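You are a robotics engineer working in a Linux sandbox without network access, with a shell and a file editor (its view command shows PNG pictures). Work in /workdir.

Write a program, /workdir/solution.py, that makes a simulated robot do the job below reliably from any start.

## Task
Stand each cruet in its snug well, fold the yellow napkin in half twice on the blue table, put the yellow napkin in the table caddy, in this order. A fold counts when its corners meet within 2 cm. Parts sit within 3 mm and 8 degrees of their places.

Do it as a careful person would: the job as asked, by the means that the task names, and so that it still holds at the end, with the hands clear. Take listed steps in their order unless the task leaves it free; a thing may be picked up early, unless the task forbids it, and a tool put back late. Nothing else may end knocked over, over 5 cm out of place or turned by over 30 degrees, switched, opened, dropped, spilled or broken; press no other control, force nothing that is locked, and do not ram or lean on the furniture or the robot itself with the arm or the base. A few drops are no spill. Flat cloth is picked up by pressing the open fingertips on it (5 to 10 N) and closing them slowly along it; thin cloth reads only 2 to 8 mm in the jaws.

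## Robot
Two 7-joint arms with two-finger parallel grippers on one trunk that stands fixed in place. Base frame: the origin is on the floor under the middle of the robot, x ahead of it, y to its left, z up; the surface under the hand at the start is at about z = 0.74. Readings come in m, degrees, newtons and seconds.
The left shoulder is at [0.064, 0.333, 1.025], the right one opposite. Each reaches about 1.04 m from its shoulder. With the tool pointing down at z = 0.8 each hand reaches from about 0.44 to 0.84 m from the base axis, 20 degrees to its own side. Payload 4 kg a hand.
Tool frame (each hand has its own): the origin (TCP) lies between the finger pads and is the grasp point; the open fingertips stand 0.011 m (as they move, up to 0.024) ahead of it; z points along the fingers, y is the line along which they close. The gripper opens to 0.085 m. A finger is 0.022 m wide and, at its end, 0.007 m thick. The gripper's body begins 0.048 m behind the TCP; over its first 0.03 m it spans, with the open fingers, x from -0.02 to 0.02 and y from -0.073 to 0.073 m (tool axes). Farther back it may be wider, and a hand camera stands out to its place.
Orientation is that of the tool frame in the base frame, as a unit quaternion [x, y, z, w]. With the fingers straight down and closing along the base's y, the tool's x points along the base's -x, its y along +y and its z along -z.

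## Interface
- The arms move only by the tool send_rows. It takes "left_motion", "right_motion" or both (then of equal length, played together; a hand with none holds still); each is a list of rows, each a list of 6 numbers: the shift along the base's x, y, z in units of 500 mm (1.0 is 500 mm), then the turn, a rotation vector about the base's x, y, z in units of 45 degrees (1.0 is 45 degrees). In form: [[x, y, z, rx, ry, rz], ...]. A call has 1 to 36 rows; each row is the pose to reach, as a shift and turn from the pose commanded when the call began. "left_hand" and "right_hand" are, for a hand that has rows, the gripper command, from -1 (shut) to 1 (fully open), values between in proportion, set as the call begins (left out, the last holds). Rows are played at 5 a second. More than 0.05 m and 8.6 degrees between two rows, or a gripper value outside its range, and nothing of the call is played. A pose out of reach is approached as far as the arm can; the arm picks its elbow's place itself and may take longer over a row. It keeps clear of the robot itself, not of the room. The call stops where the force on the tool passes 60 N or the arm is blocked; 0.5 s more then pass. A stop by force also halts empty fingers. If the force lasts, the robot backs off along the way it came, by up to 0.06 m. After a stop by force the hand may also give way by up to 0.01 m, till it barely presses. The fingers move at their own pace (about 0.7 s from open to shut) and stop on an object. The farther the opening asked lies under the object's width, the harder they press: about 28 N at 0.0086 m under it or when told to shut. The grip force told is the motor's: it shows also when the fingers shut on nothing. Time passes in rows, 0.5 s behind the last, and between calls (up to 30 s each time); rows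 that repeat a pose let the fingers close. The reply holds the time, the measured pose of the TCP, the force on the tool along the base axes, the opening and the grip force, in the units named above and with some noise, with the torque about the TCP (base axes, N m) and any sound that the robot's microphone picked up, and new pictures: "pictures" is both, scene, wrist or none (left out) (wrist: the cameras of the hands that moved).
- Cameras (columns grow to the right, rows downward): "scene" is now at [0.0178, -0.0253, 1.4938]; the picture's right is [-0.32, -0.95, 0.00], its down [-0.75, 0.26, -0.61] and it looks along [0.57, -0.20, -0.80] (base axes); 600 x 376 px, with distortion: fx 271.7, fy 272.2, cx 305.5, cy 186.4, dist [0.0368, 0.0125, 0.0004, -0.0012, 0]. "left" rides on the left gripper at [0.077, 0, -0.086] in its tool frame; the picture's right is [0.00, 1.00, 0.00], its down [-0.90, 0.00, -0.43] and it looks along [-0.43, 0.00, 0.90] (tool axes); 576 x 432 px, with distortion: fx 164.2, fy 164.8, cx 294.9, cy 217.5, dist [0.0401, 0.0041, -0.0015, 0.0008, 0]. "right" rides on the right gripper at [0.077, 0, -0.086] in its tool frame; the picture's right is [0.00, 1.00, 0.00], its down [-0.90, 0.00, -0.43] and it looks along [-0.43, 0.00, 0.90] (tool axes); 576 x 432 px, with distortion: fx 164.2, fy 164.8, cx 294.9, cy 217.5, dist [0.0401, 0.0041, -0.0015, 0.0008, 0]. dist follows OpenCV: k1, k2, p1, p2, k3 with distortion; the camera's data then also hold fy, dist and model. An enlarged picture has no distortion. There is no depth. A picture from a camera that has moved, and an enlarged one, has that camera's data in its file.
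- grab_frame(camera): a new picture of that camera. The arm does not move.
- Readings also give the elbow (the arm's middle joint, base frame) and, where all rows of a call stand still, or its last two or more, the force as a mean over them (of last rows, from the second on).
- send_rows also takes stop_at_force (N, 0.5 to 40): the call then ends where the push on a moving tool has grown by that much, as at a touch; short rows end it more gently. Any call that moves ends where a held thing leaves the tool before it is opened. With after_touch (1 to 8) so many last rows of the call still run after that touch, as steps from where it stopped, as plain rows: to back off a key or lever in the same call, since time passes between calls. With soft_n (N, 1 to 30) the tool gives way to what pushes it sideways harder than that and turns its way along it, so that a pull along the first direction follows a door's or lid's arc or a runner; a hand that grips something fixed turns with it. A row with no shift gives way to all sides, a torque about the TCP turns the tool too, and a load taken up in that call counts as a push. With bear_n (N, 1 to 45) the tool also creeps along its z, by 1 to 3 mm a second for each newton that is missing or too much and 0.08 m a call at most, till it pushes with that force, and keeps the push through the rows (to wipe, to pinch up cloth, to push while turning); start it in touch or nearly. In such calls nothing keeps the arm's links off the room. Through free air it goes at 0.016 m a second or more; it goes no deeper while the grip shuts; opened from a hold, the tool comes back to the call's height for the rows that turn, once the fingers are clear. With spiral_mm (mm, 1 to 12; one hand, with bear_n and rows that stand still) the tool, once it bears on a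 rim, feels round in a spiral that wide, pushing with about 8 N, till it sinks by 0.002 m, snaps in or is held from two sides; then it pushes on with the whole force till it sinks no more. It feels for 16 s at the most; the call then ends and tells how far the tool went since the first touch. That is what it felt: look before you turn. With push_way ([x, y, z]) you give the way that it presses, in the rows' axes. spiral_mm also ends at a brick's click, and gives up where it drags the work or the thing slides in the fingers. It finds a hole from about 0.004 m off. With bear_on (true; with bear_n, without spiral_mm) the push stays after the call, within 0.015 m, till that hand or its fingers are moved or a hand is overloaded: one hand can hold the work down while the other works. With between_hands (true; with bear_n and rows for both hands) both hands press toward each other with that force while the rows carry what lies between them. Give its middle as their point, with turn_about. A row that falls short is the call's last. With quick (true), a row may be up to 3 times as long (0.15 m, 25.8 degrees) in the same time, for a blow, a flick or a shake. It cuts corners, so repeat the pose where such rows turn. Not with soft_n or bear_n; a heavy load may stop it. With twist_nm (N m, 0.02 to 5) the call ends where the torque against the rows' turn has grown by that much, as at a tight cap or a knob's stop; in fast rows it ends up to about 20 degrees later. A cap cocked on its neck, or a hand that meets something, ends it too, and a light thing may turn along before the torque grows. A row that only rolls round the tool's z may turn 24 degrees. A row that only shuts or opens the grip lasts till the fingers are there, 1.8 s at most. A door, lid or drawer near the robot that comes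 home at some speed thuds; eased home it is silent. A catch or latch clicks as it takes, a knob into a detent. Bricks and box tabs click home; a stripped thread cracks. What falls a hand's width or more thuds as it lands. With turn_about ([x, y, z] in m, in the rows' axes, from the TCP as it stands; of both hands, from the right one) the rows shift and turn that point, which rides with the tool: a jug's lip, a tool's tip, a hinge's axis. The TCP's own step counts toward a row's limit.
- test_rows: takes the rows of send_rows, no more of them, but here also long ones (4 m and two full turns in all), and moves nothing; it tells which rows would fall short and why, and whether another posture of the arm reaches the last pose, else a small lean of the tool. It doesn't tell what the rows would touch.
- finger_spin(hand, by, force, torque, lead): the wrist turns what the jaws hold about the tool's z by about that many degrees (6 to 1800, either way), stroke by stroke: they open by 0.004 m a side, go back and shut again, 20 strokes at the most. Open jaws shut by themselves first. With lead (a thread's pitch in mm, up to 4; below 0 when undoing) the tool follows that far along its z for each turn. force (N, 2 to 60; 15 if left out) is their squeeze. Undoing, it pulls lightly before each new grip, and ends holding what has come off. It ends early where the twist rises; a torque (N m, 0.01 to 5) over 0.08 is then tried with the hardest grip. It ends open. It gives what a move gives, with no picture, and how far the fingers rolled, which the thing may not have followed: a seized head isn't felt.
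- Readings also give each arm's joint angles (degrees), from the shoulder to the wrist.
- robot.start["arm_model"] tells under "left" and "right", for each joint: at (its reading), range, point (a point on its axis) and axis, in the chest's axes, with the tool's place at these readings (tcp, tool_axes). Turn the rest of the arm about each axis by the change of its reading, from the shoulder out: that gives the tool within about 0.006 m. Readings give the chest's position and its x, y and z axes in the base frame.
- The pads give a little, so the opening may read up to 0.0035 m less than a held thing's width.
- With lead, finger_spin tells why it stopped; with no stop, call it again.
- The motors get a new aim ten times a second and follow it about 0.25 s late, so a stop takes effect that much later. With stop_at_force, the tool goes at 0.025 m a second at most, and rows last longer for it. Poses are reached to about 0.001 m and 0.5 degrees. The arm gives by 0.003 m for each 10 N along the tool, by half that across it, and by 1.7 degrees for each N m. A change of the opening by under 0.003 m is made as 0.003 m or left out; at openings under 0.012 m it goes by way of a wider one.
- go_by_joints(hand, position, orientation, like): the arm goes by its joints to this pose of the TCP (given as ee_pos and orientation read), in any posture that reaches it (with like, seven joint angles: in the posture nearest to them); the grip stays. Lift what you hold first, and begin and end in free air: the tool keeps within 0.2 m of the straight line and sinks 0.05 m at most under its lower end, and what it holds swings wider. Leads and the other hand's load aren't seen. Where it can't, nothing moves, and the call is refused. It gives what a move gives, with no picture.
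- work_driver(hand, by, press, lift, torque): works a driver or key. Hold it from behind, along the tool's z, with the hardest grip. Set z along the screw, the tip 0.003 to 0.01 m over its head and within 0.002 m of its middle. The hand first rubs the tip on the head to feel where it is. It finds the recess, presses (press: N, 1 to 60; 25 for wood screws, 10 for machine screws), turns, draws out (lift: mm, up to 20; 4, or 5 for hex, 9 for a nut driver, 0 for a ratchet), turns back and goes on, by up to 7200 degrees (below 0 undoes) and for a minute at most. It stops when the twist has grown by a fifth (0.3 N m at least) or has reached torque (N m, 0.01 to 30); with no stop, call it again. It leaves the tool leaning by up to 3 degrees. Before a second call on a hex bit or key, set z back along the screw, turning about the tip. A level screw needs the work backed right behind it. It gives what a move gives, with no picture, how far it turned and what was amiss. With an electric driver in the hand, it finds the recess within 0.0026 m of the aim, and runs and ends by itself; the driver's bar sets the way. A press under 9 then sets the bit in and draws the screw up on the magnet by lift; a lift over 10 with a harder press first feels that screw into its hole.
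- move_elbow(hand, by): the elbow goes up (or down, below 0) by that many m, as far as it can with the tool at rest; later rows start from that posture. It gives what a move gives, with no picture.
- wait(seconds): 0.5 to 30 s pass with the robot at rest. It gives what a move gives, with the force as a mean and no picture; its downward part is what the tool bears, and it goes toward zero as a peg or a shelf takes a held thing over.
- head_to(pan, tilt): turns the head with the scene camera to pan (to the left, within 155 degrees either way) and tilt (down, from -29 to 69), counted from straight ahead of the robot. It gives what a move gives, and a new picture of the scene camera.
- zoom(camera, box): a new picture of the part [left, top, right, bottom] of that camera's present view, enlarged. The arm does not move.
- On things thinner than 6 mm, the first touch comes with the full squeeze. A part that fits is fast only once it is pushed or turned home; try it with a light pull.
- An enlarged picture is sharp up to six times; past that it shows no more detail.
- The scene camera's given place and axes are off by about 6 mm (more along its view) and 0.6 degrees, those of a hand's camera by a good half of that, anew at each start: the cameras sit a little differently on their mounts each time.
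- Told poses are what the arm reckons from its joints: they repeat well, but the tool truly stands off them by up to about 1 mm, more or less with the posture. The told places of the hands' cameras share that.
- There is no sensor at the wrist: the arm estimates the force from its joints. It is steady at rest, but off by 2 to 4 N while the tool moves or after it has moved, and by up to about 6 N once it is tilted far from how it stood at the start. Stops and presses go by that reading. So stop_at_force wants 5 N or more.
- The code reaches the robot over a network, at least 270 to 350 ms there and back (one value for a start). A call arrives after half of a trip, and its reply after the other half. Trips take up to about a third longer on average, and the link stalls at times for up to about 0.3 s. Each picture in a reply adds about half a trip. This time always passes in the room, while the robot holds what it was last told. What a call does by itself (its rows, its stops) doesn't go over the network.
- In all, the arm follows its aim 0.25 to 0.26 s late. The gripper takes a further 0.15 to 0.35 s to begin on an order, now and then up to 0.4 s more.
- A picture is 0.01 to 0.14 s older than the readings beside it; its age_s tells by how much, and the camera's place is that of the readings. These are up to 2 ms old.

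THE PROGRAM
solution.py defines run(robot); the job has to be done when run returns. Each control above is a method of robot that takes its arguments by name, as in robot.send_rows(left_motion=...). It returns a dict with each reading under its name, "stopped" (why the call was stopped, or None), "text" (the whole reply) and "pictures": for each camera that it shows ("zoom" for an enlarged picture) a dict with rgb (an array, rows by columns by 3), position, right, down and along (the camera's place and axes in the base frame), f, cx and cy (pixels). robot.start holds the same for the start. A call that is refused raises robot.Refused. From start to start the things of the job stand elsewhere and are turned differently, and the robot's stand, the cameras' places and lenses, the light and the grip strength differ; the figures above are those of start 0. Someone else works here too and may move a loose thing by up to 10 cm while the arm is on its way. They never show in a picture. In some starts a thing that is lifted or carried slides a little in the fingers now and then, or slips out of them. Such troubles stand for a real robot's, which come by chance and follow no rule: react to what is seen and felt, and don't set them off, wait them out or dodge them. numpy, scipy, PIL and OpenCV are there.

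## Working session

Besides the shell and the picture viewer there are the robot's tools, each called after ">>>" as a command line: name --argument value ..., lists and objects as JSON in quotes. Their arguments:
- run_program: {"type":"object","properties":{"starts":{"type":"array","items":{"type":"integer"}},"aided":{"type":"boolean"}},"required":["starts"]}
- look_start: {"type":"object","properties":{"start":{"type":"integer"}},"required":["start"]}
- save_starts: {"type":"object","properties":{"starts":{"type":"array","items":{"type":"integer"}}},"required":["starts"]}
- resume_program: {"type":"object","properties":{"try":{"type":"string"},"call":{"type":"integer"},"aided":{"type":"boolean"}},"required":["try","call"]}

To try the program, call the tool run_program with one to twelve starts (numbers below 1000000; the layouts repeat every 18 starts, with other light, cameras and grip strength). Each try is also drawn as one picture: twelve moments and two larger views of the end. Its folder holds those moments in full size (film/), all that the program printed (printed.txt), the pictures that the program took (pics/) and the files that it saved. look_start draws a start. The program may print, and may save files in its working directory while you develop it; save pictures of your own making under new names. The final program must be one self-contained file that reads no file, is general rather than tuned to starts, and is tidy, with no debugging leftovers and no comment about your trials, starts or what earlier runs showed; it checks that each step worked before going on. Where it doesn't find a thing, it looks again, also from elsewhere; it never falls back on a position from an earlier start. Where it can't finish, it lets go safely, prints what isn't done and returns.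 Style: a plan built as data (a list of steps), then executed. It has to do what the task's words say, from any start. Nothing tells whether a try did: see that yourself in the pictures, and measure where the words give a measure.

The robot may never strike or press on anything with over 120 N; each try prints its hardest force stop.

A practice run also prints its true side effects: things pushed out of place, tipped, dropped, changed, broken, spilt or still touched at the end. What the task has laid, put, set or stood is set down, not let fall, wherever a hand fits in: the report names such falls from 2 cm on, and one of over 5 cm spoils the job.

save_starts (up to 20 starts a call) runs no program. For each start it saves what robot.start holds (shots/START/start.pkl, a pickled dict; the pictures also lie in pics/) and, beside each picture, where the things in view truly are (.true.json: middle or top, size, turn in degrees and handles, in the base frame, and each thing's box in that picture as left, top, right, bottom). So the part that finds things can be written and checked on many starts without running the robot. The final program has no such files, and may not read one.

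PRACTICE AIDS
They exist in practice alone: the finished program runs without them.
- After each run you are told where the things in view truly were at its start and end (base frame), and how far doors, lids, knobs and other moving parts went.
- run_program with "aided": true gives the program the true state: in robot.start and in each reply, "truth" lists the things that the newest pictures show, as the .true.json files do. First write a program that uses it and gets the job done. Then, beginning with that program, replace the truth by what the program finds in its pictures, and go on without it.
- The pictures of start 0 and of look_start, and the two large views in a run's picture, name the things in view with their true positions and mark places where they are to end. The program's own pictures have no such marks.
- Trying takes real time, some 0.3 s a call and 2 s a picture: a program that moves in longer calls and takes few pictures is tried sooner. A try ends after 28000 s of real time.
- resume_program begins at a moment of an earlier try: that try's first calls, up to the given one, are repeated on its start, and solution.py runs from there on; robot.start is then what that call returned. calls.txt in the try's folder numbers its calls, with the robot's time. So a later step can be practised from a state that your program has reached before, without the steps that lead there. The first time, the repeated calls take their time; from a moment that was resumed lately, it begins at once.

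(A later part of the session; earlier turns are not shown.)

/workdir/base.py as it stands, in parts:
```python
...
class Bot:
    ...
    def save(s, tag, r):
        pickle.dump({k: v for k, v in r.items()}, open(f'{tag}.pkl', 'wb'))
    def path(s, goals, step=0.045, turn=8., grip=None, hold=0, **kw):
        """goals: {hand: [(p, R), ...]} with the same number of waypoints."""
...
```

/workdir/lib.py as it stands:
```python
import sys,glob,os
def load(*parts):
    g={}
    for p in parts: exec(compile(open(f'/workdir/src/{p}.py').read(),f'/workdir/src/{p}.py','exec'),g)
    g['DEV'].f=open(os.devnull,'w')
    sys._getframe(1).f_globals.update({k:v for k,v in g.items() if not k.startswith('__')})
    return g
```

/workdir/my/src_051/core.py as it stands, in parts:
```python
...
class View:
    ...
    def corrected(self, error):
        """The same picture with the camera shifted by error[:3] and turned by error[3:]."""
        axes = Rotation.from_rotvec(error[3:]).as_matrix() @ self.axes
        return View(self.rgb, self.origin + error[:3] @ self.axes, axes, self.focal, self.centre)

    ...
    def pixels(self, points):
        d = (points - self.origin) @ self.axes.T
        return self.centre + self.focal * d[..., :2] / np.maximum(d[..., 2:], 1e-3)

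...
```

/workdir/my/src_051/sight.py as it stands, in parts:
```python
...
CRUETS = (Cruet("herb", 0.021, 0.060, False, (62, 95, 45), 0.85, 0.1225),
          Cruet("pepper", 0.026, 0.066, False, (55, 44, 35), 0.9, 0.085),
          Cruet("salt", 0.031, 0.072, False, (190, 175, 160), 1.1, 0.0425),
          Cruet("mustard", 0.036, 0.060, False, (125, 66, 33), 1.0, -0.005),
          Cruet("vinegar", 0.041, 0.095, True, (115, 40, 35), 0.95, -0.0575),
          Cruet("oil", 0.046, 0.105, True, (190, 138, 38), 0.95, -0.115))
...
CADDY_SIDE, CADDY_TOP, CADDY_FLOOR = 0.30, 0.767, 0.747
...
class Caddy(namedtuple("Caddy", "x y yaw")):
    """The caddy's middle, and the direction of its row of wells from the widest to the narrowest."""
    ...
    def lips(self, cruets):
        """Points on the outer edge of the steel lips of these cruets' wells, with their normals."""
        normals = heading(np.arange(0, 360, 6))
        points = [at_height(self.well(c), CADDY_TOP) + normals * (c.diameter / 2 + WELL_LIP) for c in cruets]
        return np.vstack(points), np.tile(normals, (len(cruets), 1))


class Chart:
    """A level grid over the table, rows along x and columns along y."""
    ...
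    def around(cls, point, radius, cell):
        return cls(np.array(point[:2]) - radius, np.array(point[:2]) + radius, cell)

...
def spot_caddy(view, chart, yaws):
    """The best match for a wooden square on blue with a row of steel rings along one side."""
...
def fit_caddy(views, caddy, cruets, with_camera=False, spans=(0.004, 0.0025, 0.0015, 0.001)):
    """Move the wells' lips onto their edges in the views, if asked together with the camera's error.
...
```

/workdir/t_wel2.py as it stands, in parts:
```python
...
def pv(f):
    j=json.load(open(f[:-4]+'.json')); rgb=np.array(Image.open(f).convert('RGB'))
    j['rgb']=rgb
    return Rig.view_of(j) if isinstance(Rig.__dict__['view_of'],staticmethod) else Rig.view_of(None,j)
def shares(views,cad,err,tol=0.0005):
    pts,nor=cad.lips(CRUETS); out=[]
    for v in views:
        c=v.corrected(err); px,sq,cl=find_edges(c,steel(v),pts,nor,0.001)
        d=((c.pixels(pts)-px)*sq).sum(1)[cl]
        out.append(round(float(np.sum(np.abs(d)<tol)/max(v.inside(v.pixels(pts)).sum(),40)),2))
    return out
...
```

```bash
cd /workdir; cat > t_wel3.py <<'E'
from t_wel2 import *
from PIL import ImageDraw
ims=[]
for d,ns in (('runs/051_start465',(9,13,17,21,26)),('runs/048_start447',None)):
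    ns=ns or sorted(int(os.path.basename(f)[:3]) for f in glob.glob(d+'/pics/*_zoom.png'))[2:7]
    fs=[f'{d}/pics/{n:03d}_zoom.png' for n in ns]
    views=[pv(f) for f in fs[1:]]
    hv=pv(fs[0]); head,hs=spot_caddy(hv,Chart((0.3,-0.9),(1.1,0.5),0.003),np.arange(0,360,3))
    c,s=spot_caddy(views[3],Chart.around(head,0.25,0.002),head.yaw+np.arange(-6,7,1.5))
    for sel in ([0,1,2,3],[0,1,3]):
        cad,err,sh=fit_caddy([views[i] for i in sel],c,CRUETS,True,(0.006,0.005,0.005,0.003,0.002,0.001))
        print(d,sel,np.round(cad,4),(err*1000).round(1),shares(views,cad,err),[np.round(v.origin,3).tolist() for v in views][2])
    v=views[2].corrected(err); im=Image.fromarray(v.rgb).resize((v.rgb.shape[1]*3//2,v.rgb.shape[0]*3//2),Image.LANCZOS); dr=ImageDraw.Draw(im)
    for p in (v.pixels(cad.lips(CRUETS)[0])+.5)*1.5: dr.ellipse([p[0]-1,p[1]-1,p[0]+1,p[1]+1],fill=(255,0,0))
    ims.append(im)
out=Image.new('RGB',(sum(i.width for i in ims),ims[0].height)); x=0
for i in ims: out.paste(i,(x,0)); x+=i.width
out.save('my/a.png'); print(out.size)
E
python t_wel3.py 2>&1 | tail
```

```text
runs/051_start465 [0, 1, 2, 3] [ 0.6165  0.0766 82.3268] [ 0.1 -3.3  3.3  5.2 -6.4 -8.5] [0.96, 0.99, 0.53, 0.96] [0.353, -0.044, 0.965]
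runs/051_start465 [0, 1, 3] [ 0.6161  0.0756 82.1808] [  0.1  -2.9   3.    6.5  -4.9 -11.2] [0.98, 1.0, 0.32, 1.0] [0.353, -0.044, 0.965]
runs/048_start447 [0, 1, 2, 3] [ 0.612   0.0774 81.9583] [ 0.5 -1.3  2.  -2.2 -1.2 -7.4] [0.97, 0.98, 0.99, 0.97] [0.37, -0.04, 0.964]
runs/048_start447 [0, 1, 3] [ 0.6121  0.0779 82.0819] [ 0.5 -1.1  2.4 -4.2 -2.  -5.4] [0.98, 0.98, 0.97, 0.97] [0.37, -0.04, 0.964]
(1728, 652)
```

View /workdir/my/a.png

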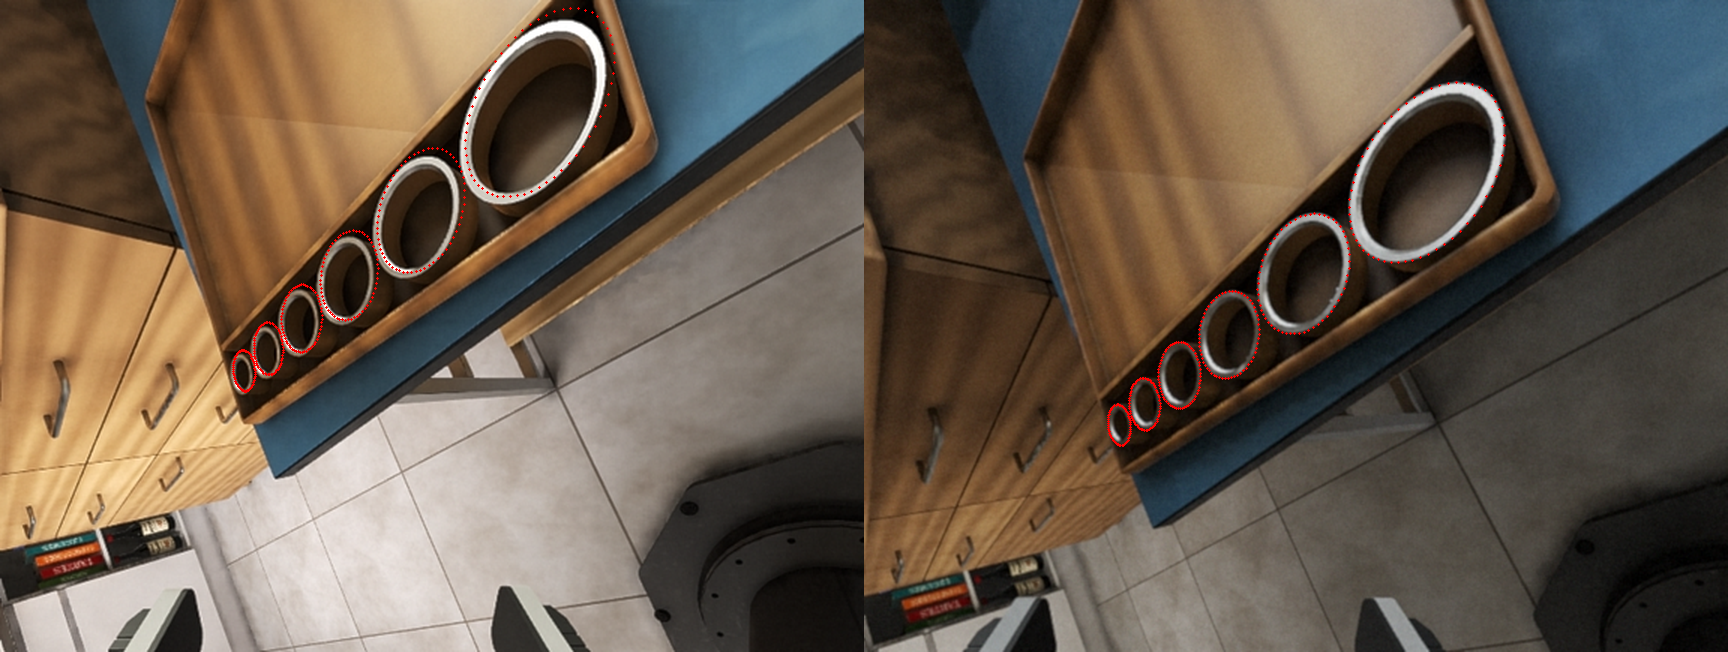

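```bash
cd /workdir; cat > t_pre.py <<'E'
import glob,os,json,numpy as np
from PIL import Image, ImageDraw
ds=sorted(glob.glob('runs/048_*')+glob.glob('runs/051_*'))
W,H=330,248
out=Image.new('RGB',(W*6,H*4))
for i,d in enumerate(ds):
    fs=sorted(glob.glob(d+'/pics/*_zoom.png'))
    last_scene=max(int(os.path.basename(f)[:3]) for f in glob.glob(d+'/pics/*_scene.png'))
    after=[f for f in fs if int(os.path.basename(f)[:3])>last_scene]
    head=[json.load(open(f[:-4]+'.json'))['position'][2]>1.4 for f in after]
    k=[j for j in range(1,len(after)) if head[j] and not head[j-1]][0]
    im=Image.open(after[k-1]).convert('RGB').resize((W,H),Image.LANCZOS); ImageDraw.Draw(im).text((3,3),d[-3:],fill=(255,0,0))
    out.paste(im,(i%6*W,i//6*H))
out.save('my/a.png')
E
python t_pre.py 2>&1 | tail -3
```

```text
(no output)
```

View /workdir/my/a.png

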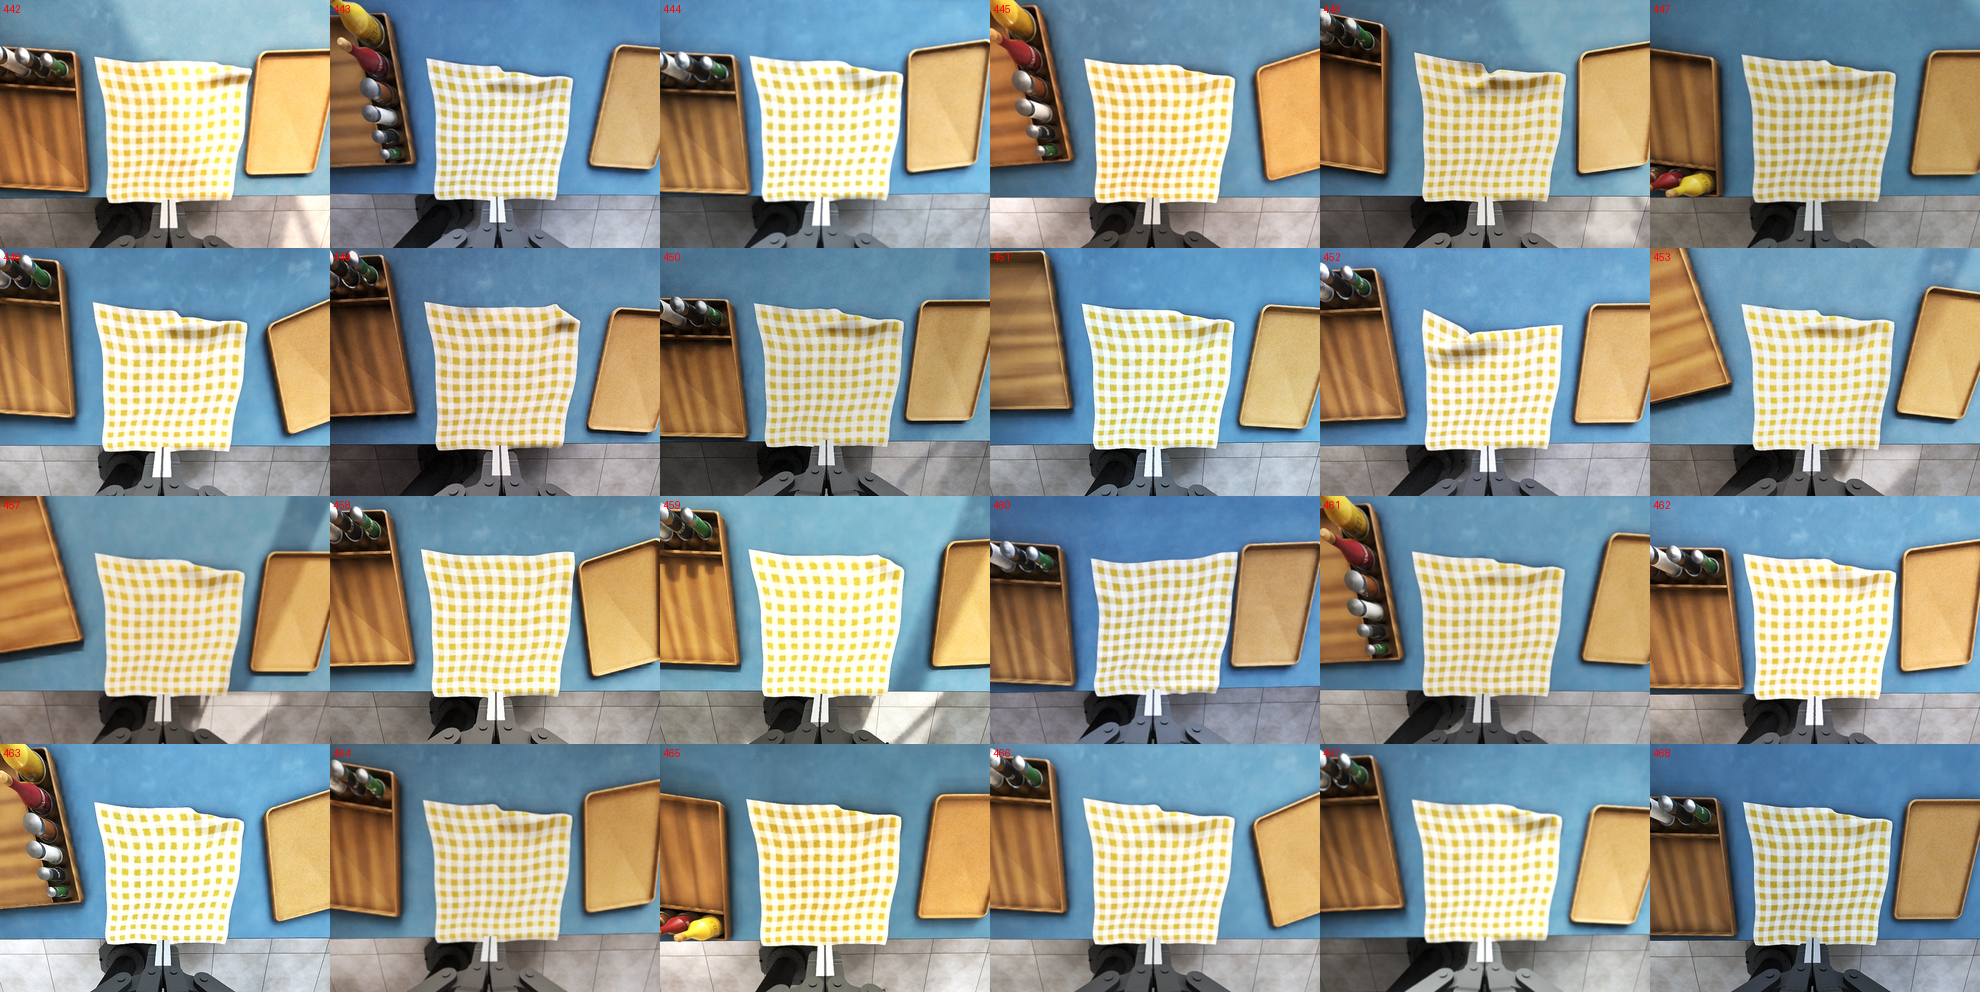

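```bash
cd /workdir; cat > t_pre2.py <<'E'
import glob,os,json,numpy as np
from PIL import Image, ImageDraw
ds=sorted(glob.glob('runs/048_*')+glob.glob('runs/051_*'))
W,H=330,248
out=Image.new('RGB',(W*6,H*4))
for i,d in enumerate(ds):
    fs=sorted(glob.glob(d+'/pics/*_zoom.png'))
    last_scene=max(int(os.path.basename(f)[:3]) for f in glob.glob(d+'/pics/*_scene.png'))
    after=[f for f in fs if int(os.path.basename(f)[:3])>last_scene]
    head=[json.load(open(f[:-4]+'.json'))['position'][2]>1.4 for f in after]
    k=[j for j in range(1,len(after)) if head[j] and not head[j-1]][0]
    while head[k+1]: k+=1
    im=Image.open(after[k]).convert('RGB'); w,h=im.size
    im=im.crop((int(.3*w),int(.2*h),int(.85*w),int(.85*h))).resize((W,H),Image.LANCZOS); ImageDraw.Draw(im).text((3,3),d[-3:],fill=(255,0,0))
    out.paste(im,(i%6*W,i//6*H))
out.save('my/a.png')
E
python t_pre2.py 2>&1 | tail -3
```

```text
(no output)
```

View /workdir/my/a.png

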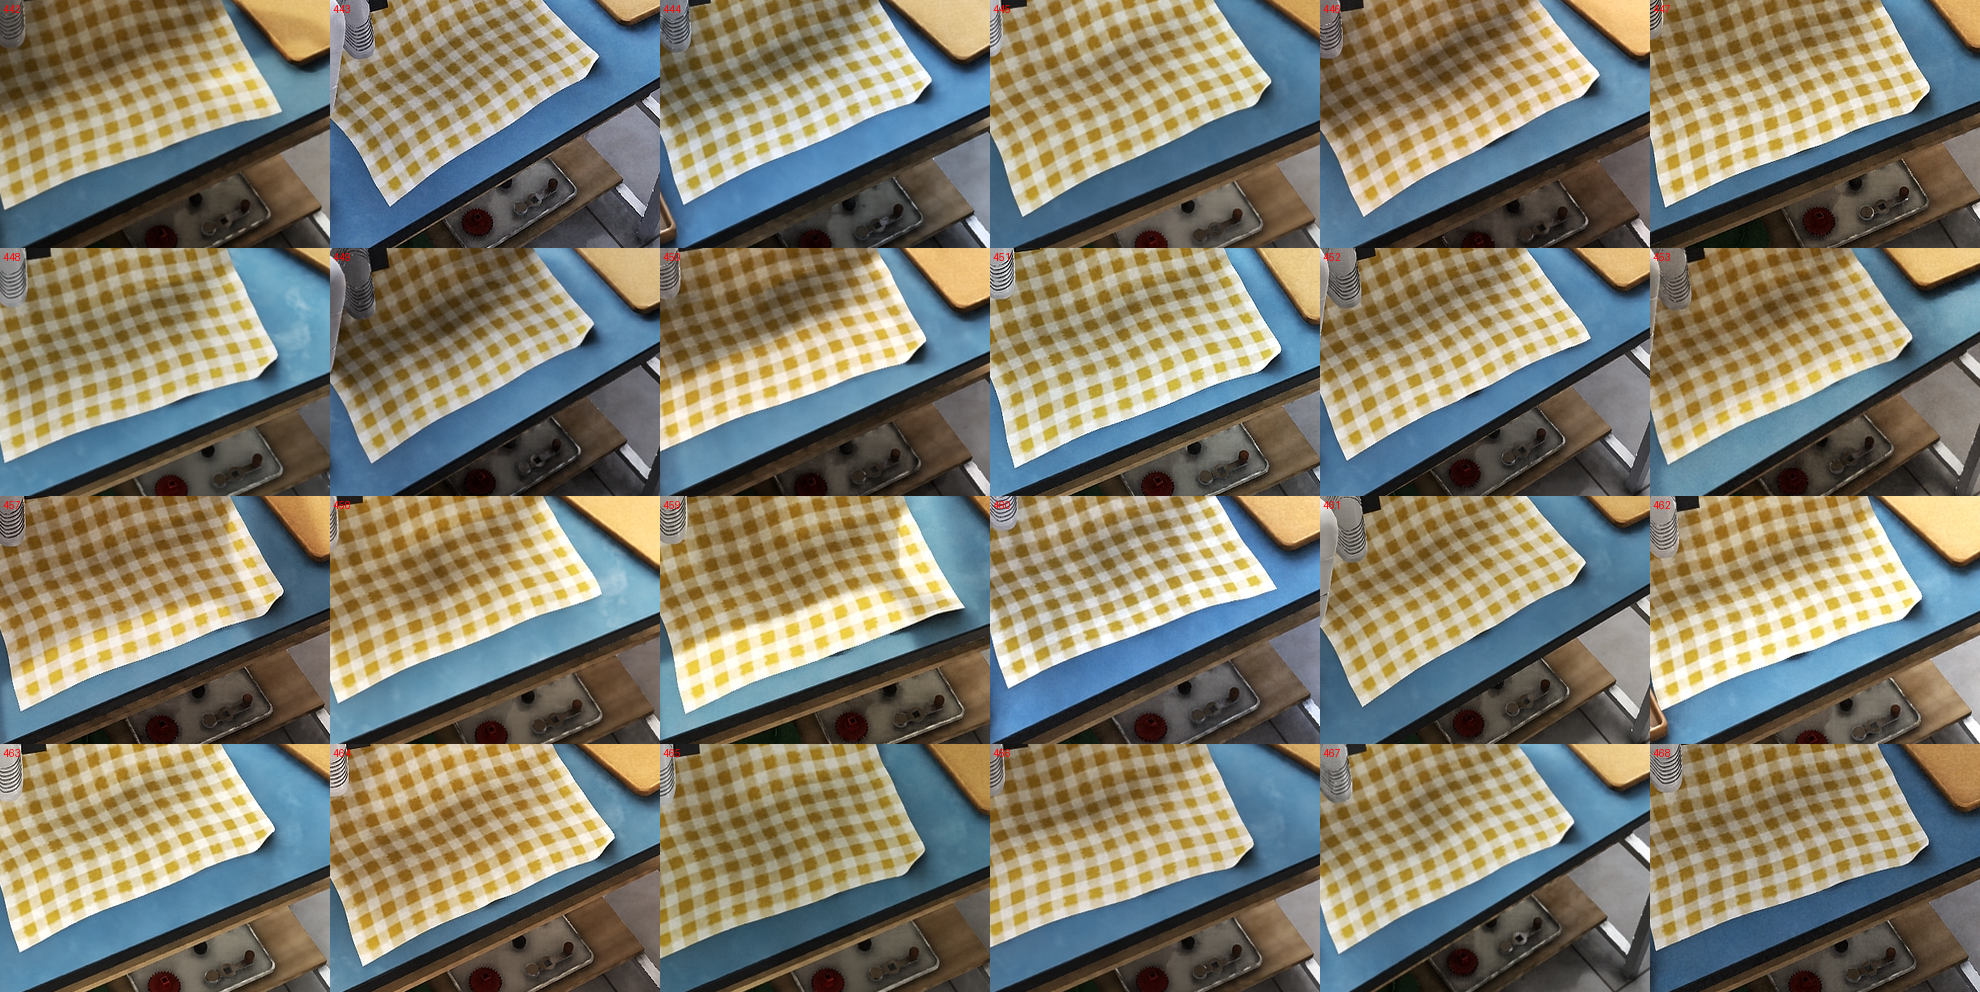

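```bash
cd /workdir; cmp solution.py my/final_051.py && echo same; cat > solution.py <<'E'
def run(robot):
    print(robot.start["text"])
    print(robot.wait(seconds=1.0)["text"])
    robot.grab_frame(camera="scene")
    robot.grab_frame(camera="left")
    robot.zoom(camera="scene", box=[150, 80, 450, 270])
    print(robot.test_rows(left_motion=[[0, 0, -0.01, 0, 0, 0], [-0.02, 0, -0.01, 0, 0, 0], [-0.02, 0.02, 0, 0, 0, 0]])["text"])
E
```

```text
same
```

>>> resume_program --try "051_start462" --call 207

```text
start 462: the program ran to its end; ended at 489 s after 5 calls; force stops 0; side effects: caddy base is still touched; yellow napkin is still touched; picture: runs/052_start462/film.png
truly, at the start (base frame, m): table caddy middle [0.613, -0.018, 0.753], turned -91.0 degrees; oil cruet middle [0.714, -0.583, 0.798], turned -84.0 degrees; vinegar cruet middle [0.723, -0.663, 0.793], turned -84.0 degrees; mustard cruet middle [0.557, -0.594, 0.776], turned 136.0 degrees; salt cruet middle [0.664, -0.678, 0.782], turned 102.0 degrees; pepper cruet middle [0.485, -0.643, 0.773], turned 59.0 degrees; herb cruet middle [0.596, -0.686, 0.776], turned 21.0 degrees; yellow napkin middle [0.652, -0.364, 0.749], its own corners [[0.757, -0.197, 0.741], [0.614, -0.223, 0.741], [0.527, -0.528, 0.741], [0.699, -0.497, 0.741]], 47% lying open; blue table top [0.813, -0.31, 0.74], turned -90.0 degrees; table caddy top [0.579, -0.018, 0.747], turned -91.0 degrees; cork tray middle [0.639, -0.632, 0.747], turned -84.0 degrees
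truly, at the end (base frame, m): table caddy middle [0.613, -0.018, 0.753], turned -91.0 degrees; oil cruet middle [0.731, 0.097, 0.799], turned -5.0 degrees; vinegar cruet middle [0.73, 0.039, 0.794], turned -13.0 degrees; mustard cruet middle [0.728, -0.013, 0.777], turned -112.0 degrees; salt cruet middle [0.727, -0.061, 0.783], turned -152.0 degrees; pepper cruet middle [0.725, -0.105, 0.78], turned 175.0 degrees; herb cruet middle [0.725, -0.141, 0.777], turned 70.0 degrees; yellow napkin middle [0.497, -0.479, 0.735], its own corners [[0.439, -0.484, 0.579], [0.501, -0.567, 0.761], [0.49, -0.512, 0.76], [0.454, -0.596, 0.741]], 28% lying open; blue table top [0.813, -0.31, 0.74], turned -90.0 degrees; cork tray middle [0.639, -0.632, 0.747], turned -84.0 degrees
truly, parts that move: radio tuning knob turns from 0 (shut) to 270 (open) degrees: 0 at the start, 0 to 0 on the way, 0 at the end; radio volume knob turns from 0 (shut) to 270 (open) degrees: 0 at the start, 0 to 0 on the way, 0 at the end
time: 485.8
left_ee_pos: [0.4641, -0.1775, 0.7599]
left_orientation: [-0.525, 0.72, -0.369, 0.265]
left_contact_force: [0.1, -10.8, 5.1]
left_mean force: [0.42, -10.28, 5.94]
left_moment: [0.28, 0.03, 0.54]
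left_finger_gap: 0.0
left_grip_force: 31.1
left_joint angles: [54.8, 62.2, -21.3, 101.8, 119.0, 58.8, -60.0]
left_elbow: [0.279, 0.0298, 1.223]
right_ee_pos: [0.4822, -0.4816, 0.7672]
right_orientation: [0.783, -0.415, 0.216, -0.41]
right_contact_force: [1.3, 0.4, 0.3]
right_mean force: [1.28, 0.3, 0.48]
right_moment: [-0.31, 0.23, 0.17]
right_finger_gap: 0.0015
right_grip_force: 43.0
right_joint angles: [-87.3, 71.5, -47.8, 120.1, -56.1, 11.8, 64.4]
right_elbow: [0.0711, -0.7279, 1.162]
left joints allow a turn about the tool's z of: [330.0, -180.0]
right joints allow a turn about the tool's z of: [260.0, -240.0]
chest position: [-0.0, -0.0001, 1.0249]
chest axes: [[1.0, 0.0, 0.0001], [0.0, 1.0, 0.0001], [-0.0001, -0.0001, 1.0]]
head pan, tilt: [-28.8, 49.6]
time: 487.6
left_ee_pos: [0.4641, -0.1775, 0.7599]
left_orientation: [-0.525, 0.72, -0.369, 0.265]
left_contact_force: [-0.1, -10.8, 5.0]
left_mean force: [0.02, -10.86, 5.01]
left_moment: [0.27, 0.04, 0.54]
left_finger_gap: 0.0
left_grip_force: 31.0
left_joint angles: [54.7, 62.1, -21.3, 101.8, 119.0, 58.8, -60.1]
left_elbow: [0.279, 0.0298, 1.223]
right_ee_pos: [0.4822, -0.4817, 0.7672]
right_orientation: [0.783, -0.415, 0.216, -0.41]
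right_contact_force: [1.2, 0.4, 0.3]
right_mean force: [1.21, 0.39, 0.34]
right_moment: [-0.31, 0.23, 0.16]
right_finger_gap: 0.0015
right_grip_force: 42.2
right_joint angles: [-87.3, 71.5, -47.8, 120.1, -56.1, 11.8, 64.4]
right_elbow: [0.0711, -0.728, 1.163]
chest position: [-0.0, -0.0001, 1.0249]
chest axes: [[1.0, 0.0, 0.0001], [0.0, 1.0, 0.0001], [-0.0001, -0.0001, 1.0]]
head pan, tilt: [-28.8, 49.6]
every row is in reach
```

```bash
cd /workdir; cp my/final_051.py solution.py; ls -t runs | head -2
```

```text
052_start462
051_start460
```

```bash
cd /workdir; ls runs/052_start462/pics | tail -8; cat > t_geo.py <<'E'
from lib import *
g=load('core','dev','sight','seen','cruets','cloth')
p=np.array([0.4641,-0.1775,0.7599]); r=Rotation.from_quat([-0.525,0.72,-0.369,0.265])
print(r.as_matrix().round(2).T)
for n,q in dict(cam=[0.077,0,-0.086],low=[0,0.04,-0.048],low2=[0,-0.04,-0.048]).items(): print(n,(p+r.apply(q)).round(3))
c=Caddy(0.613,-0.018,269.0)
print(CADDY_TOP,[k for k in g if k.startswith('CADDY') or k.startswith('BAY')])
E
python t_geo.py; grep -n "^CADDY\|^BAY\|^WELL_ROW" src/*.py; grep -n "def room" -A22 src/*.py | cut -d- -f3-; grep -n "def hand_spheres" -A22 src/*.py | cut -d- -f3-; grep -n "def posts" -A14 src/*.py | cut -d- -f3-; python - <<'E'
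from PIL import Image
import glob
fs=sorted(glob.glob('/workdir/runs/052_start462/pics/*.png'))[-3:]
ims=[Image.open(f).convert('RGB') for f in fs]; print(fs)
ims=[i.resize((640,int(i.height*640/i.width))) for i in ims]
o=Image.new('RGB',(640*len(ims),480))
for k,i in enumerate(ims): o.paste(i,(640*k,0))
o.save('/workdir/my/a.png')
E
```

```text
247_scene.json
247_scene.png
248_left.json
248_left.png
249_zoom.json
249_zoom.png
[[-0.31 -0.95  0.01]
 [-0.56  0.18 -0.81]
 [ 0.77 -0.25 -0.59]]
cam [ 0.374 -0.229  0.811]
low [ 0.405 -0.158  0.756]
low2 [ 0.45  -0.172  0.82 ]
0.767 ['CADDY_SIDE', 'CADDY_TOP', 'CADDY_FLOOR', 'BAY_ACROSS', 'BAY_SIZE']
src/cloth_v2.py:351:BAY_ACROSS, BAY_SIZE = -0.034, np.array([0.286, 0.22])
src/sight.py:254:CADDY_SIDE, CADDY_TOP, CADDY_FLOOR = 0.30, 0.767, 0.747
src/sight.py:255:WELL_ROW, WELL_LIP = 0.114, 0.0053
src/sight.py:256:BAY_ACROSS, BAY_SIZE = -0.034, np.array([0.286, 0.22])
src/seen.py:139:    def room(self):
        """From where to where along the edge the table is bare around the napkin, over the napkin's side."""
        inward, along = self.chart.places[..., 0], self.chart.places[0, :, 1]
        taken = self.seen & (blueness(self.rgb) < 0) & (inward > 0.01) & (inward < SIDE + 0.02)
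        taken &= ~grown(self.mask, 5)
        taken = along[cv2.morphologyEx(taken.astype(np.uint8), cv2.MORPH_OPEN, disc(5)).any(0)]
        taken = taken[np.abs(taken - self.middle[1]) > 0.08]
        return taken[taken < self.middle[1]].max(initial=along[0]), taken[taken > self.middle[1]].min(initial=along[-1])
src/cruets.py:255:def hand_spheres(gap):
    """The hand as spheres in the tool frame: rows of x, y, z and radius."""
    half, tip = gap / 2, tip_reach(gap)
    links = ((0.007, 0.004, 0.004, 0.005), (0.007, 0.004, 0.014, 0.005), (0.007, 0.004, 0.024, 0.005),
             (0.005, 0.007, 0.034, 0.009), (0.009, 0.008, 0.047, 0.011), (0.004, 0.022, 0.050, 0.010))
    finger = [(side * x, half + y, tip - back, r) for x, y, back, r in links for side in (1, -1)]
    finger += [(0, half / 2 + 0.042, -0.058, 0.013), (0, 0.058, -0.08, 0.014)]
    body = [(0, 0, z, 0.04) for z in (-0.10, -0.13)] + [(0, 0, z, 0.048) for z in (-0.17, -0.21, -0.26, -0.31)]
    camera = [(0.08, y, -0.10, 0.03) for y in (-0.02, 0, 0.02)]
    return np.array(finger + [(x, -y, z, r) for x, y, z, r in finger] + body + camera)


def loaded_spheres(held):
    """The hand together with its cruet, which may have slid down a little."""
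    radius = held.cruet.diameter / 2
    load = [(*held.stance.point(h), radius) for h in np.linspace(radius - 0.028, held.cruet.height - radius, 5)]
    return np.vstack([hand_spheres(held.cruet.diameter + PLACE_PLAY), load])


def clearance(pose, spheres, posts):
    """The least distance between spheres that ride on the tool and upright cylinders."""
    if not len(posts):
        return 1.0

src/cruets_v1.py:178:def hand_spheres(gap):
    """The hand as spheres in the tool frame: rows of x, y, z and radius."""
    half, tip = gap / 2, tip_reach(gap)
    links = ((0.007, 0.004, 0.004, 0.005), (0.007, 0.004, 0.014, 0.005), (0.007, 0.004, 0.024, 0.005),
             (0.005, 0.007, 0.034, 0.009), (0.009, 0.008, 0.047, 0.011), (0.004, 0.022, 0.050, 0.010))
    finger = [(side * x, half + y, tip - back, r) for x, y, back, r in links for side in (1, -1)]
    finger += [(0, half / 2 + 0.042, -0.058, 0.013), (0, 0.058, -0.08, 0.014)]
    body = [(0, 0, z, 0.04) for z in (-0.10, -0.13)] + [(0, 0, z, 0.048) for z in (-0.17, -0.21, -0.26, -0.31)]
    camera = [(0.08, y, -0.10, 0.03) for y in (-0.02, 0, 0.02)]
    return np.array(finger + [(x, -y, z, r) for x, y, z, r in finger] + body + camera)


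def clearance(pose, spheres, posts):
    """The least distance between spheres that ride on the tool and upright cylinders."""
    if not len(posts):
        return 1.0
    centres = (pose[0] + pose[1].apply(spheres[:, :3]))[:, None]
    beside, above = norm(centres[..., :2] - posts[:, :2]) - posts[:, 2], centres[..., 2] - posts[:, 3]
    distance = np.hypot(np.maximum(beside, 0), np.maximum(above, 0)) + np.minimum(np.maximum(beside, above), 0)
    return float((distance - spheres[:, 3:]).min())


def best_heading(arm, point, tilt, gap, posts):

src/x1.py:9:def hand_spheres(gap):
    a, t = gap / 2, tip_reach(gap)
    finger = [(x, a + 0.004, t - d, 0.005) for x in (-0.007, 0.007) for d in (0.004, 0.014, 0.024)]
    finger += [(x, a + y, t - d, r) for s, y, d, r in ((0.005, 0.007, 0.034, 0.009), (0.009, 0.008, 0.047, 0.011), (0.004, 0.022, 0.05, 0.010)) for x in (-s, s)]
    finger += [(0, a / 2 + 0.042, -0.058, 0.013), (0, 0.058, -0.08, 0.014)]
    body = [(0, 0, -0.10, 0.04), (0, 0, -0.13, 0.04)] + [(0, 0, z, 0.048) for z in (-0.17, -0.21, -0.26, -0.31)]
    camera = [(0.08, y, -0.10, 0.03) for y in (-0.02, 0, 0.02)]
    return np.array(finger + [(x, -y, z, r) for x, y, z, r in finger] + body + camera)

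def posts(cruet, foot):
    r = cruet.diameter / 2
    out = [(foot[0], foot[1], r, foot[2] + cruet.shoulder)]
    if cruet.shoulder < cruet.height:
        out += [(foot[0], foot[1], r * 0.7, foot[2] + cruet.shoulder + 0.015), (foot[0], foot[1], 0.009, foot[2] + cruet.height)]
    return out

def clearance(pose, spheres, obstacles):
    if not len(obstacles): return 1.0
    c = (pose[0] + pose[1].apply(spheres[:, :3]))[:, None]; o = np.array(obstacles)
    side, over = norm(c[..., :2] - o[:, :2]) - o[:, 2], c[..., 2] - o[:, 3]
    return float((np.hypot(np.maximum(side, 0), np.maximum(over, 0)) + np.minimum(np.maximum(side, over), 0) - spheres[:, 3:]).min())

def best_heading(arm, point, tilt, gap, obstacles):
src/cruets.py:41:    def posts(self, but=None):
        """The cruets as upright cylinders: rows of x, y, radius and height of the top."""
        return np.array([post for cruet in self.stances if cruet != but
                         for post in posts_of(cruet, self.standing(cruet))]).reshape(-1, 4)


src/cruets.py:47:def posts_of(cruet, stance):
    corners = profile(cruet)[2:-1]
    if not stance.upright():
        return [(*(stance.foot + stance.axis * h)[:2], cruet.diameter / 2, stance.foot[2] + cruet.diameter / 2)
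                for h in np.arange(0.005, cruet.height, 0.01)]
    steps = [(r, h) for low, high in zip(corners, corners[1:]) for r, h in np.linspace(low, high, 3)]
    return [(*stance.foot[:2], r, stance.foot[2] + h) for r, h in steps]


def park(job, *hands):
    for hand in hands:
        if not job.rig.arrived(hand, PARKED[hand], 0.03):
            job.rig.swing(hand, PARKED[hand])



src/cruets_v1.py:32:    def posts(self, but=None):
        """The cruets as upright cylinders: rows of x, y, radius and height of the top."""
        return np.array([post for cruet in self.stances if cruet != but
                         for post in posts_of(cruet, self.standing(cruet))]).reshape(-1, 4)


src/cruets_v1.py:38:def posts_of(cruet, stance):
    corners = profile(cruet)[2:-1]
    if stance.axis[2] < 0.7:
        return [(*(stance.foot + stance.axis * h)[:2], cruet.diameter / 2, stance.foot[2] + cruet.diameter / 2)
                for h in np.arange(0.005, cruet.height, 0.01)]
    steps = [(r, h) for low, high in zip(corners, corners[1:]) for r, h in np.linspace(low, high, 3)]
    return [(*stance.foot[:2], r, stance.foot[2] + h) for r, h in steps]


def park(job, *hands):
    for hand in hands:
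        if not job.rig.arrived(hand, PARKED[hand], 0.03):
            job.rig.swing(hand, PARKED[hand])



src/x1.py:18:def posts(cruet, foot):
    r = cruet.diameter / 2
    out = [(foot[0], foot[1], r, foot[2] + cruet.shoulder)]
    if cruet.shoulder < cruet.height:
        out += [(foot[0], foot[1], r * 0.7, foot[2] + cruet.shoulder + 0.015), (foot[0], foot[1], 0.009, foot[2] + cruet.height)]
    return out

def clearance(pose, spheres, obstacles):
    if not len(obstacles): return 1.0
    c = (pose[0] + pose[1].apply(spheres[:, :3]))[:, None]; o = np.array(obstacles)
    side, over = norm(c[..., :2] - o[:, :2]) - o[:, 2], c[..., 2] - o[:, 3]
    return float((np.hypot(np.maximum(side, 0), np.maximum(over, 0)) + np.minimum(np.maximum(side, over), 0) - spheres[:, 3:]).min())

def best_heading(arm, point, tilt, gap, obstacles):
    spheres = hand_spheres(gap); ranked = []
['/workdir/runs/052_start462/pics/247_scene.png', '/workdir/runs/052_start462/pics/248_left.png', '/workdir/runs/052_start462/pics/249_zoom.png']
```

View /workdir/my/a.png

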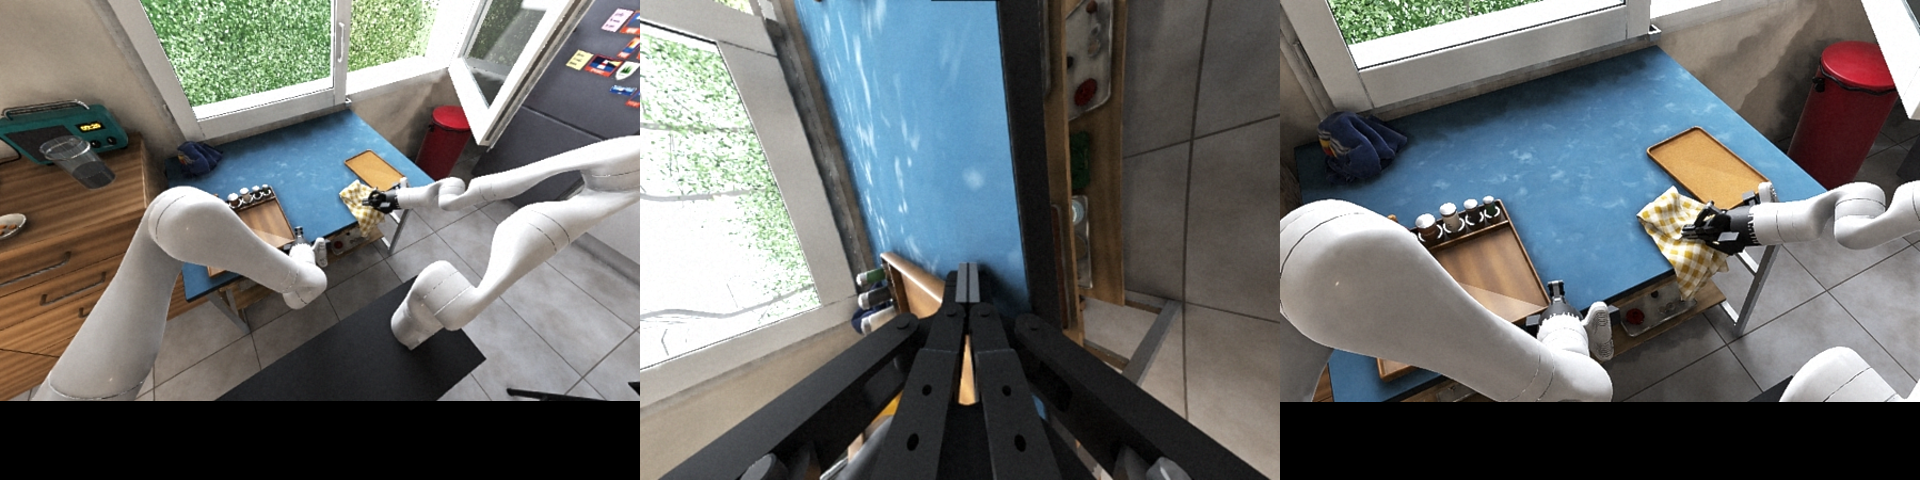

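```bash
cd /workdir; sed -n 1,150p src/seen.py
```

```text
# ---------------------------------------------------------------- the table's edge and the napkin

SIDE = 0.34
INWARD = np.array([1.0, 0.0])


class Edge(namedtuple("Edge", "x y yaw")):
    """The table's near edge. A place is a pair: inward from the edge, and along it to the left."""

    def point(self, place, height=0.0):
        return np.array([self.x, self.y, TABLE_Z + height]) + np.asarray(place) @ heading(self.yaw + np.array([0, 90]))

    def place(self, point):
        return (point[..., :2] - [self.x, self.y]) @ toward(self.yaw + np.array([0, 90])).T

    def chart(self, middle, cell=0.001):
        """A chart whose cells are places, reaching a little beyond the edge."""
        chart = Chart((-0.06, middle - 0.4), (0.5, middle + 0.4), cell)
        chart.places, chart.xy = chart.xy, self.point(chart.xy)[..., :2]
        return chart


def side_of(corners):
    """The middle of the side from the left to the right corner, and the angle of its inward normal."""
    return corners.mean(0), angle_of(corners[0] - corners[1]) - 90


def near_edge(table):
    angle = side_of(table[:2])[1]
    return Edge(*toward(angle) * (table[0] @ toward(angle)), angle)


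def fit_edge(view, edge, middle):
    """The straight line at which the blue ends, near a guess of it; None if too little of it shows."""
    chart = edge.chart(middle)
    rgb, seen = (part[:108] for part in chart.draw(view, TABLE_Z))
    blue = cv2.GaussianBlur(rgb.astype(np.float32), (0, 0), 1.0) @ np.float32([-1, 0, 1])
    if not seen[-1].any():
        return None
    blue = blue > 0.5 * np.percentile(blue[-1][seen[-1]], 85)
    first = ndimage.minimum_filter1d(blue, 9, axis=0, origin=-4).argmax(0)
    columns = np.flatnonzero((first > 3) & seen[first - 4, np.arange(len(first))])
    inward, along = chart.places[first[columns], columns].T
    lines = [(start, slope) for start in np.arange(-0.04, 0.04, 0.001) for slope in np.arange(-0.06, 0.061, 0.004)]
    on_line = max((np.abs(inward - start - slope * (along - middle)) < 0.0012 for start, slope in lines), key=np.sum)
    if on_line.sum() < 120:
        return None
    slope, start = np.polyfit(along[on_line], inward[on_line] - chart.cell / 2, 1)
    return Edge(*edge.point((start, 0))[:2], edge.yaw - np.degrees(np.arctan(slope)))


def napkin_mask(rgb, seen, on_table, cell):
    """Where a chart shows the napkin, whose colours lie between its own white and its yellow, and where its white.

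    The floor can have such colours too, so beyond the edge only that counts which continues the napkin's checks.
    """
    rgb = cv2.GaussianBlur(rgb.astype(np.float32), (0, 0), 0.7) + 6
    green, blue = rgb[..., 1] / rgb[..., 0], rgb[..., 2] / rgb[..., 0]
    yellow = seen & (green > 0.72) & (green - blue > 0.25)
    pale = seen & on_table & (np.abs(green - 1) < 0.14) & (np.abs(blue - green) < 0.16) & (rgb[..., 0] > 70)
    checks = largest(grown(yellow & on_table, 0.012 / cell) & grown(pale, 0.012 / cell))
    if (checks & pale).sum() * cell ** 2 < 0.001:
        return np.zeros_like(seen), pale
    tone = rgb / np.median(rgb[checks & pale], 0)
    green, blue = tone[..., 1] / tone[..., 0], tone[..., 2] / tone[..., 0]
    redder = np.interp(blue, (0.25, 1.0), (0.82, 1.0)) - green
    cloth = seen & (redder < 0.07) & (blue < 1.22) & (tone[..., 0] > np.where(on_table, 0.15, 0.72))
    cloth = cv2.morphologyEx(cloth.astype(np.uint8), cv2.MORPH_OPEN, disc(0.003 / cell)) > 0
    mask = largest(cloth & on_table & grown(pale, 0.018 / cell), (checks & yellow).astype(float))
    crossing = mask[on_table[:, 0].argmax() + 2]
    mask = largest(mask | cloth & ~on_table & crossing & grown(yellow & cloth & crossing, 0.02 / cell))
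    mask = ndimage.binary_fill_holes(cv2.morphologyEx(mask.astype(np.uint8), cv2.MORPH_CLOSE, disc(0.012 / cell)))
    return mask, mask & checks & (tone[..., 0] > 0.8) & (blue > 0.88)


class Napkin:
    """The napkin as a picture shows it from above, in places from the table's edge."""

    def __init__(self, view, edge, middle, height=0.002, depth=1.0):
        self.chart = chart = edge.chart(middle)
        self.rgb, self.seen = chart.draw(view, TABLE_Z + height)
        inward = chart.places[..., 0]
        self.mask, self.white = napkin_mask(self.rgb, self.seen & (inward < depth), inward > 0.002, chart.cell)
        self.area = self.mask.sum() * chart.cell ** 2
        DEV.napkin(self)  #dbg
        if self.area < 0.006:
            raise Failure("the napkin is not in sight")
        contours, _ = cv2.findContours(self.mask.astype(np.uint8), cv2.RETR_EXTERNAL, cv2.CHAIN_APPROX_NONE)
        contour = max(contours, key=len)
        self.outline = chart.places[contour[:, 0, 1], contour[:, 0, 0]]
        self.middle = chart.places[self.mask].mean(0)
        _, size, angle = cv2.minAreaRect(self.outline.astype(np.float32))
        self.length, self.width = max(size), min(size)
        self.angle = angle if size[0] > size[1] else angle - 90

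    def tip(self, angle):
        return self.outline[(self.outline @ toward(angle)).argmax()]

    def corner(self, angle):
        """The corner that points toward `angle`, where straight lines through its two sides cross."""
        tip = self.tip(angle)
        around, normals, offsets = self.outline - tip, [], []
        for side in (90, -90):
            points = around[(norm(around) > 0.01) & (norm(around) < 0.06) & (around @ toward(angle + side) > 0)]
            if len(points) < 10:
                return tip
            dx, dy, x, y = cv2.fitLine(np.float32(points * 1000), cv2.DIST_HUBER, 1.0, 0.01, 0.01).ravel()
            normals.append((-dy, dx))
            offsets.append((y * dx - x * dy) / 1000)
        crossing = np.linalg.lstsq(normals, offsets, rcond=None)[0]
        return tip + crossing if norm(crossing) < 0.02 else tip

    def near_corners(self):
        """The left and the right end of the side that faces the robot."""
        square = (self.angle + 45) % 90 - 45
        return np.array([self.corner(square + 135), self.corner(square - 135)])

    def drawn_in_corner(self):
        """Where the napkin falls shortest of a corner of the rectangle around it, and the way to that corner."""
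        box = cv2.boxPoints(cv2.minAreaRect(self.outline.astype(np.float32)))
        nearest = self.outline[norm(self.outline - box[:, None]).argmin(1)]
        return max(zip(nearest, box - nearest), key=lambda pair: norm(pair[1]))

    def lean(self):
        """By how many degrees the left and right sides lean to the left of square with the near side."""
        middle, angle = side_of(self.near_corners())
        depth, aside = toward(angle + np.array([0, 90])) @ (self.outline - middle).T
        sides = [(depth > 0.02) & (depth < 0.22) & (side * aside > 0.1) for side in (1, -1)]
        slopes = [np.polyfit(depth[side], aside[side], 1)[0] for side in sides if side.sum() > 20]
        return float(np.degrees(np.arctan(np.mean(slopes)))) if slopes else 0.0

    def near_side(self, along):
        """How far inward the napkin begins, over a finger's width at this place along the edge."""
        columns = (np.abs(self.chart.places[0, :, 1] - along) < 0.01) & self.mask.any(0)
        return float(np.median(self.chart.places[self.mask[:, columns].argmax(0), 0, 0])) if columns.any() else 1.0

    def room(self):
        """From where to where along the edge the table is bare around the napkin, over the napkin's side."""
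        inward, along = self.chart.places[..., 0], self.chart.places[0, :, 1]
        taken = self.seen & (blueness(self.rgb) < 0) & (inward > 0.01) & (inward < SIDE + 0.02)
        taken &= ~grown(self.mask, 5)
        taken = along[cv2.morphologyEx(taken.astype(np.uint8), cv2.MORPH_OPEN, disc(5)).any(0)]
        taken = taken[np.abs(taken - self.middle[1]) > 0.08]
        return taken[taken < self.middle[1]].max(initial=along[0]), taken[taken > self.middle[1]].min(initial=along[-1])
```

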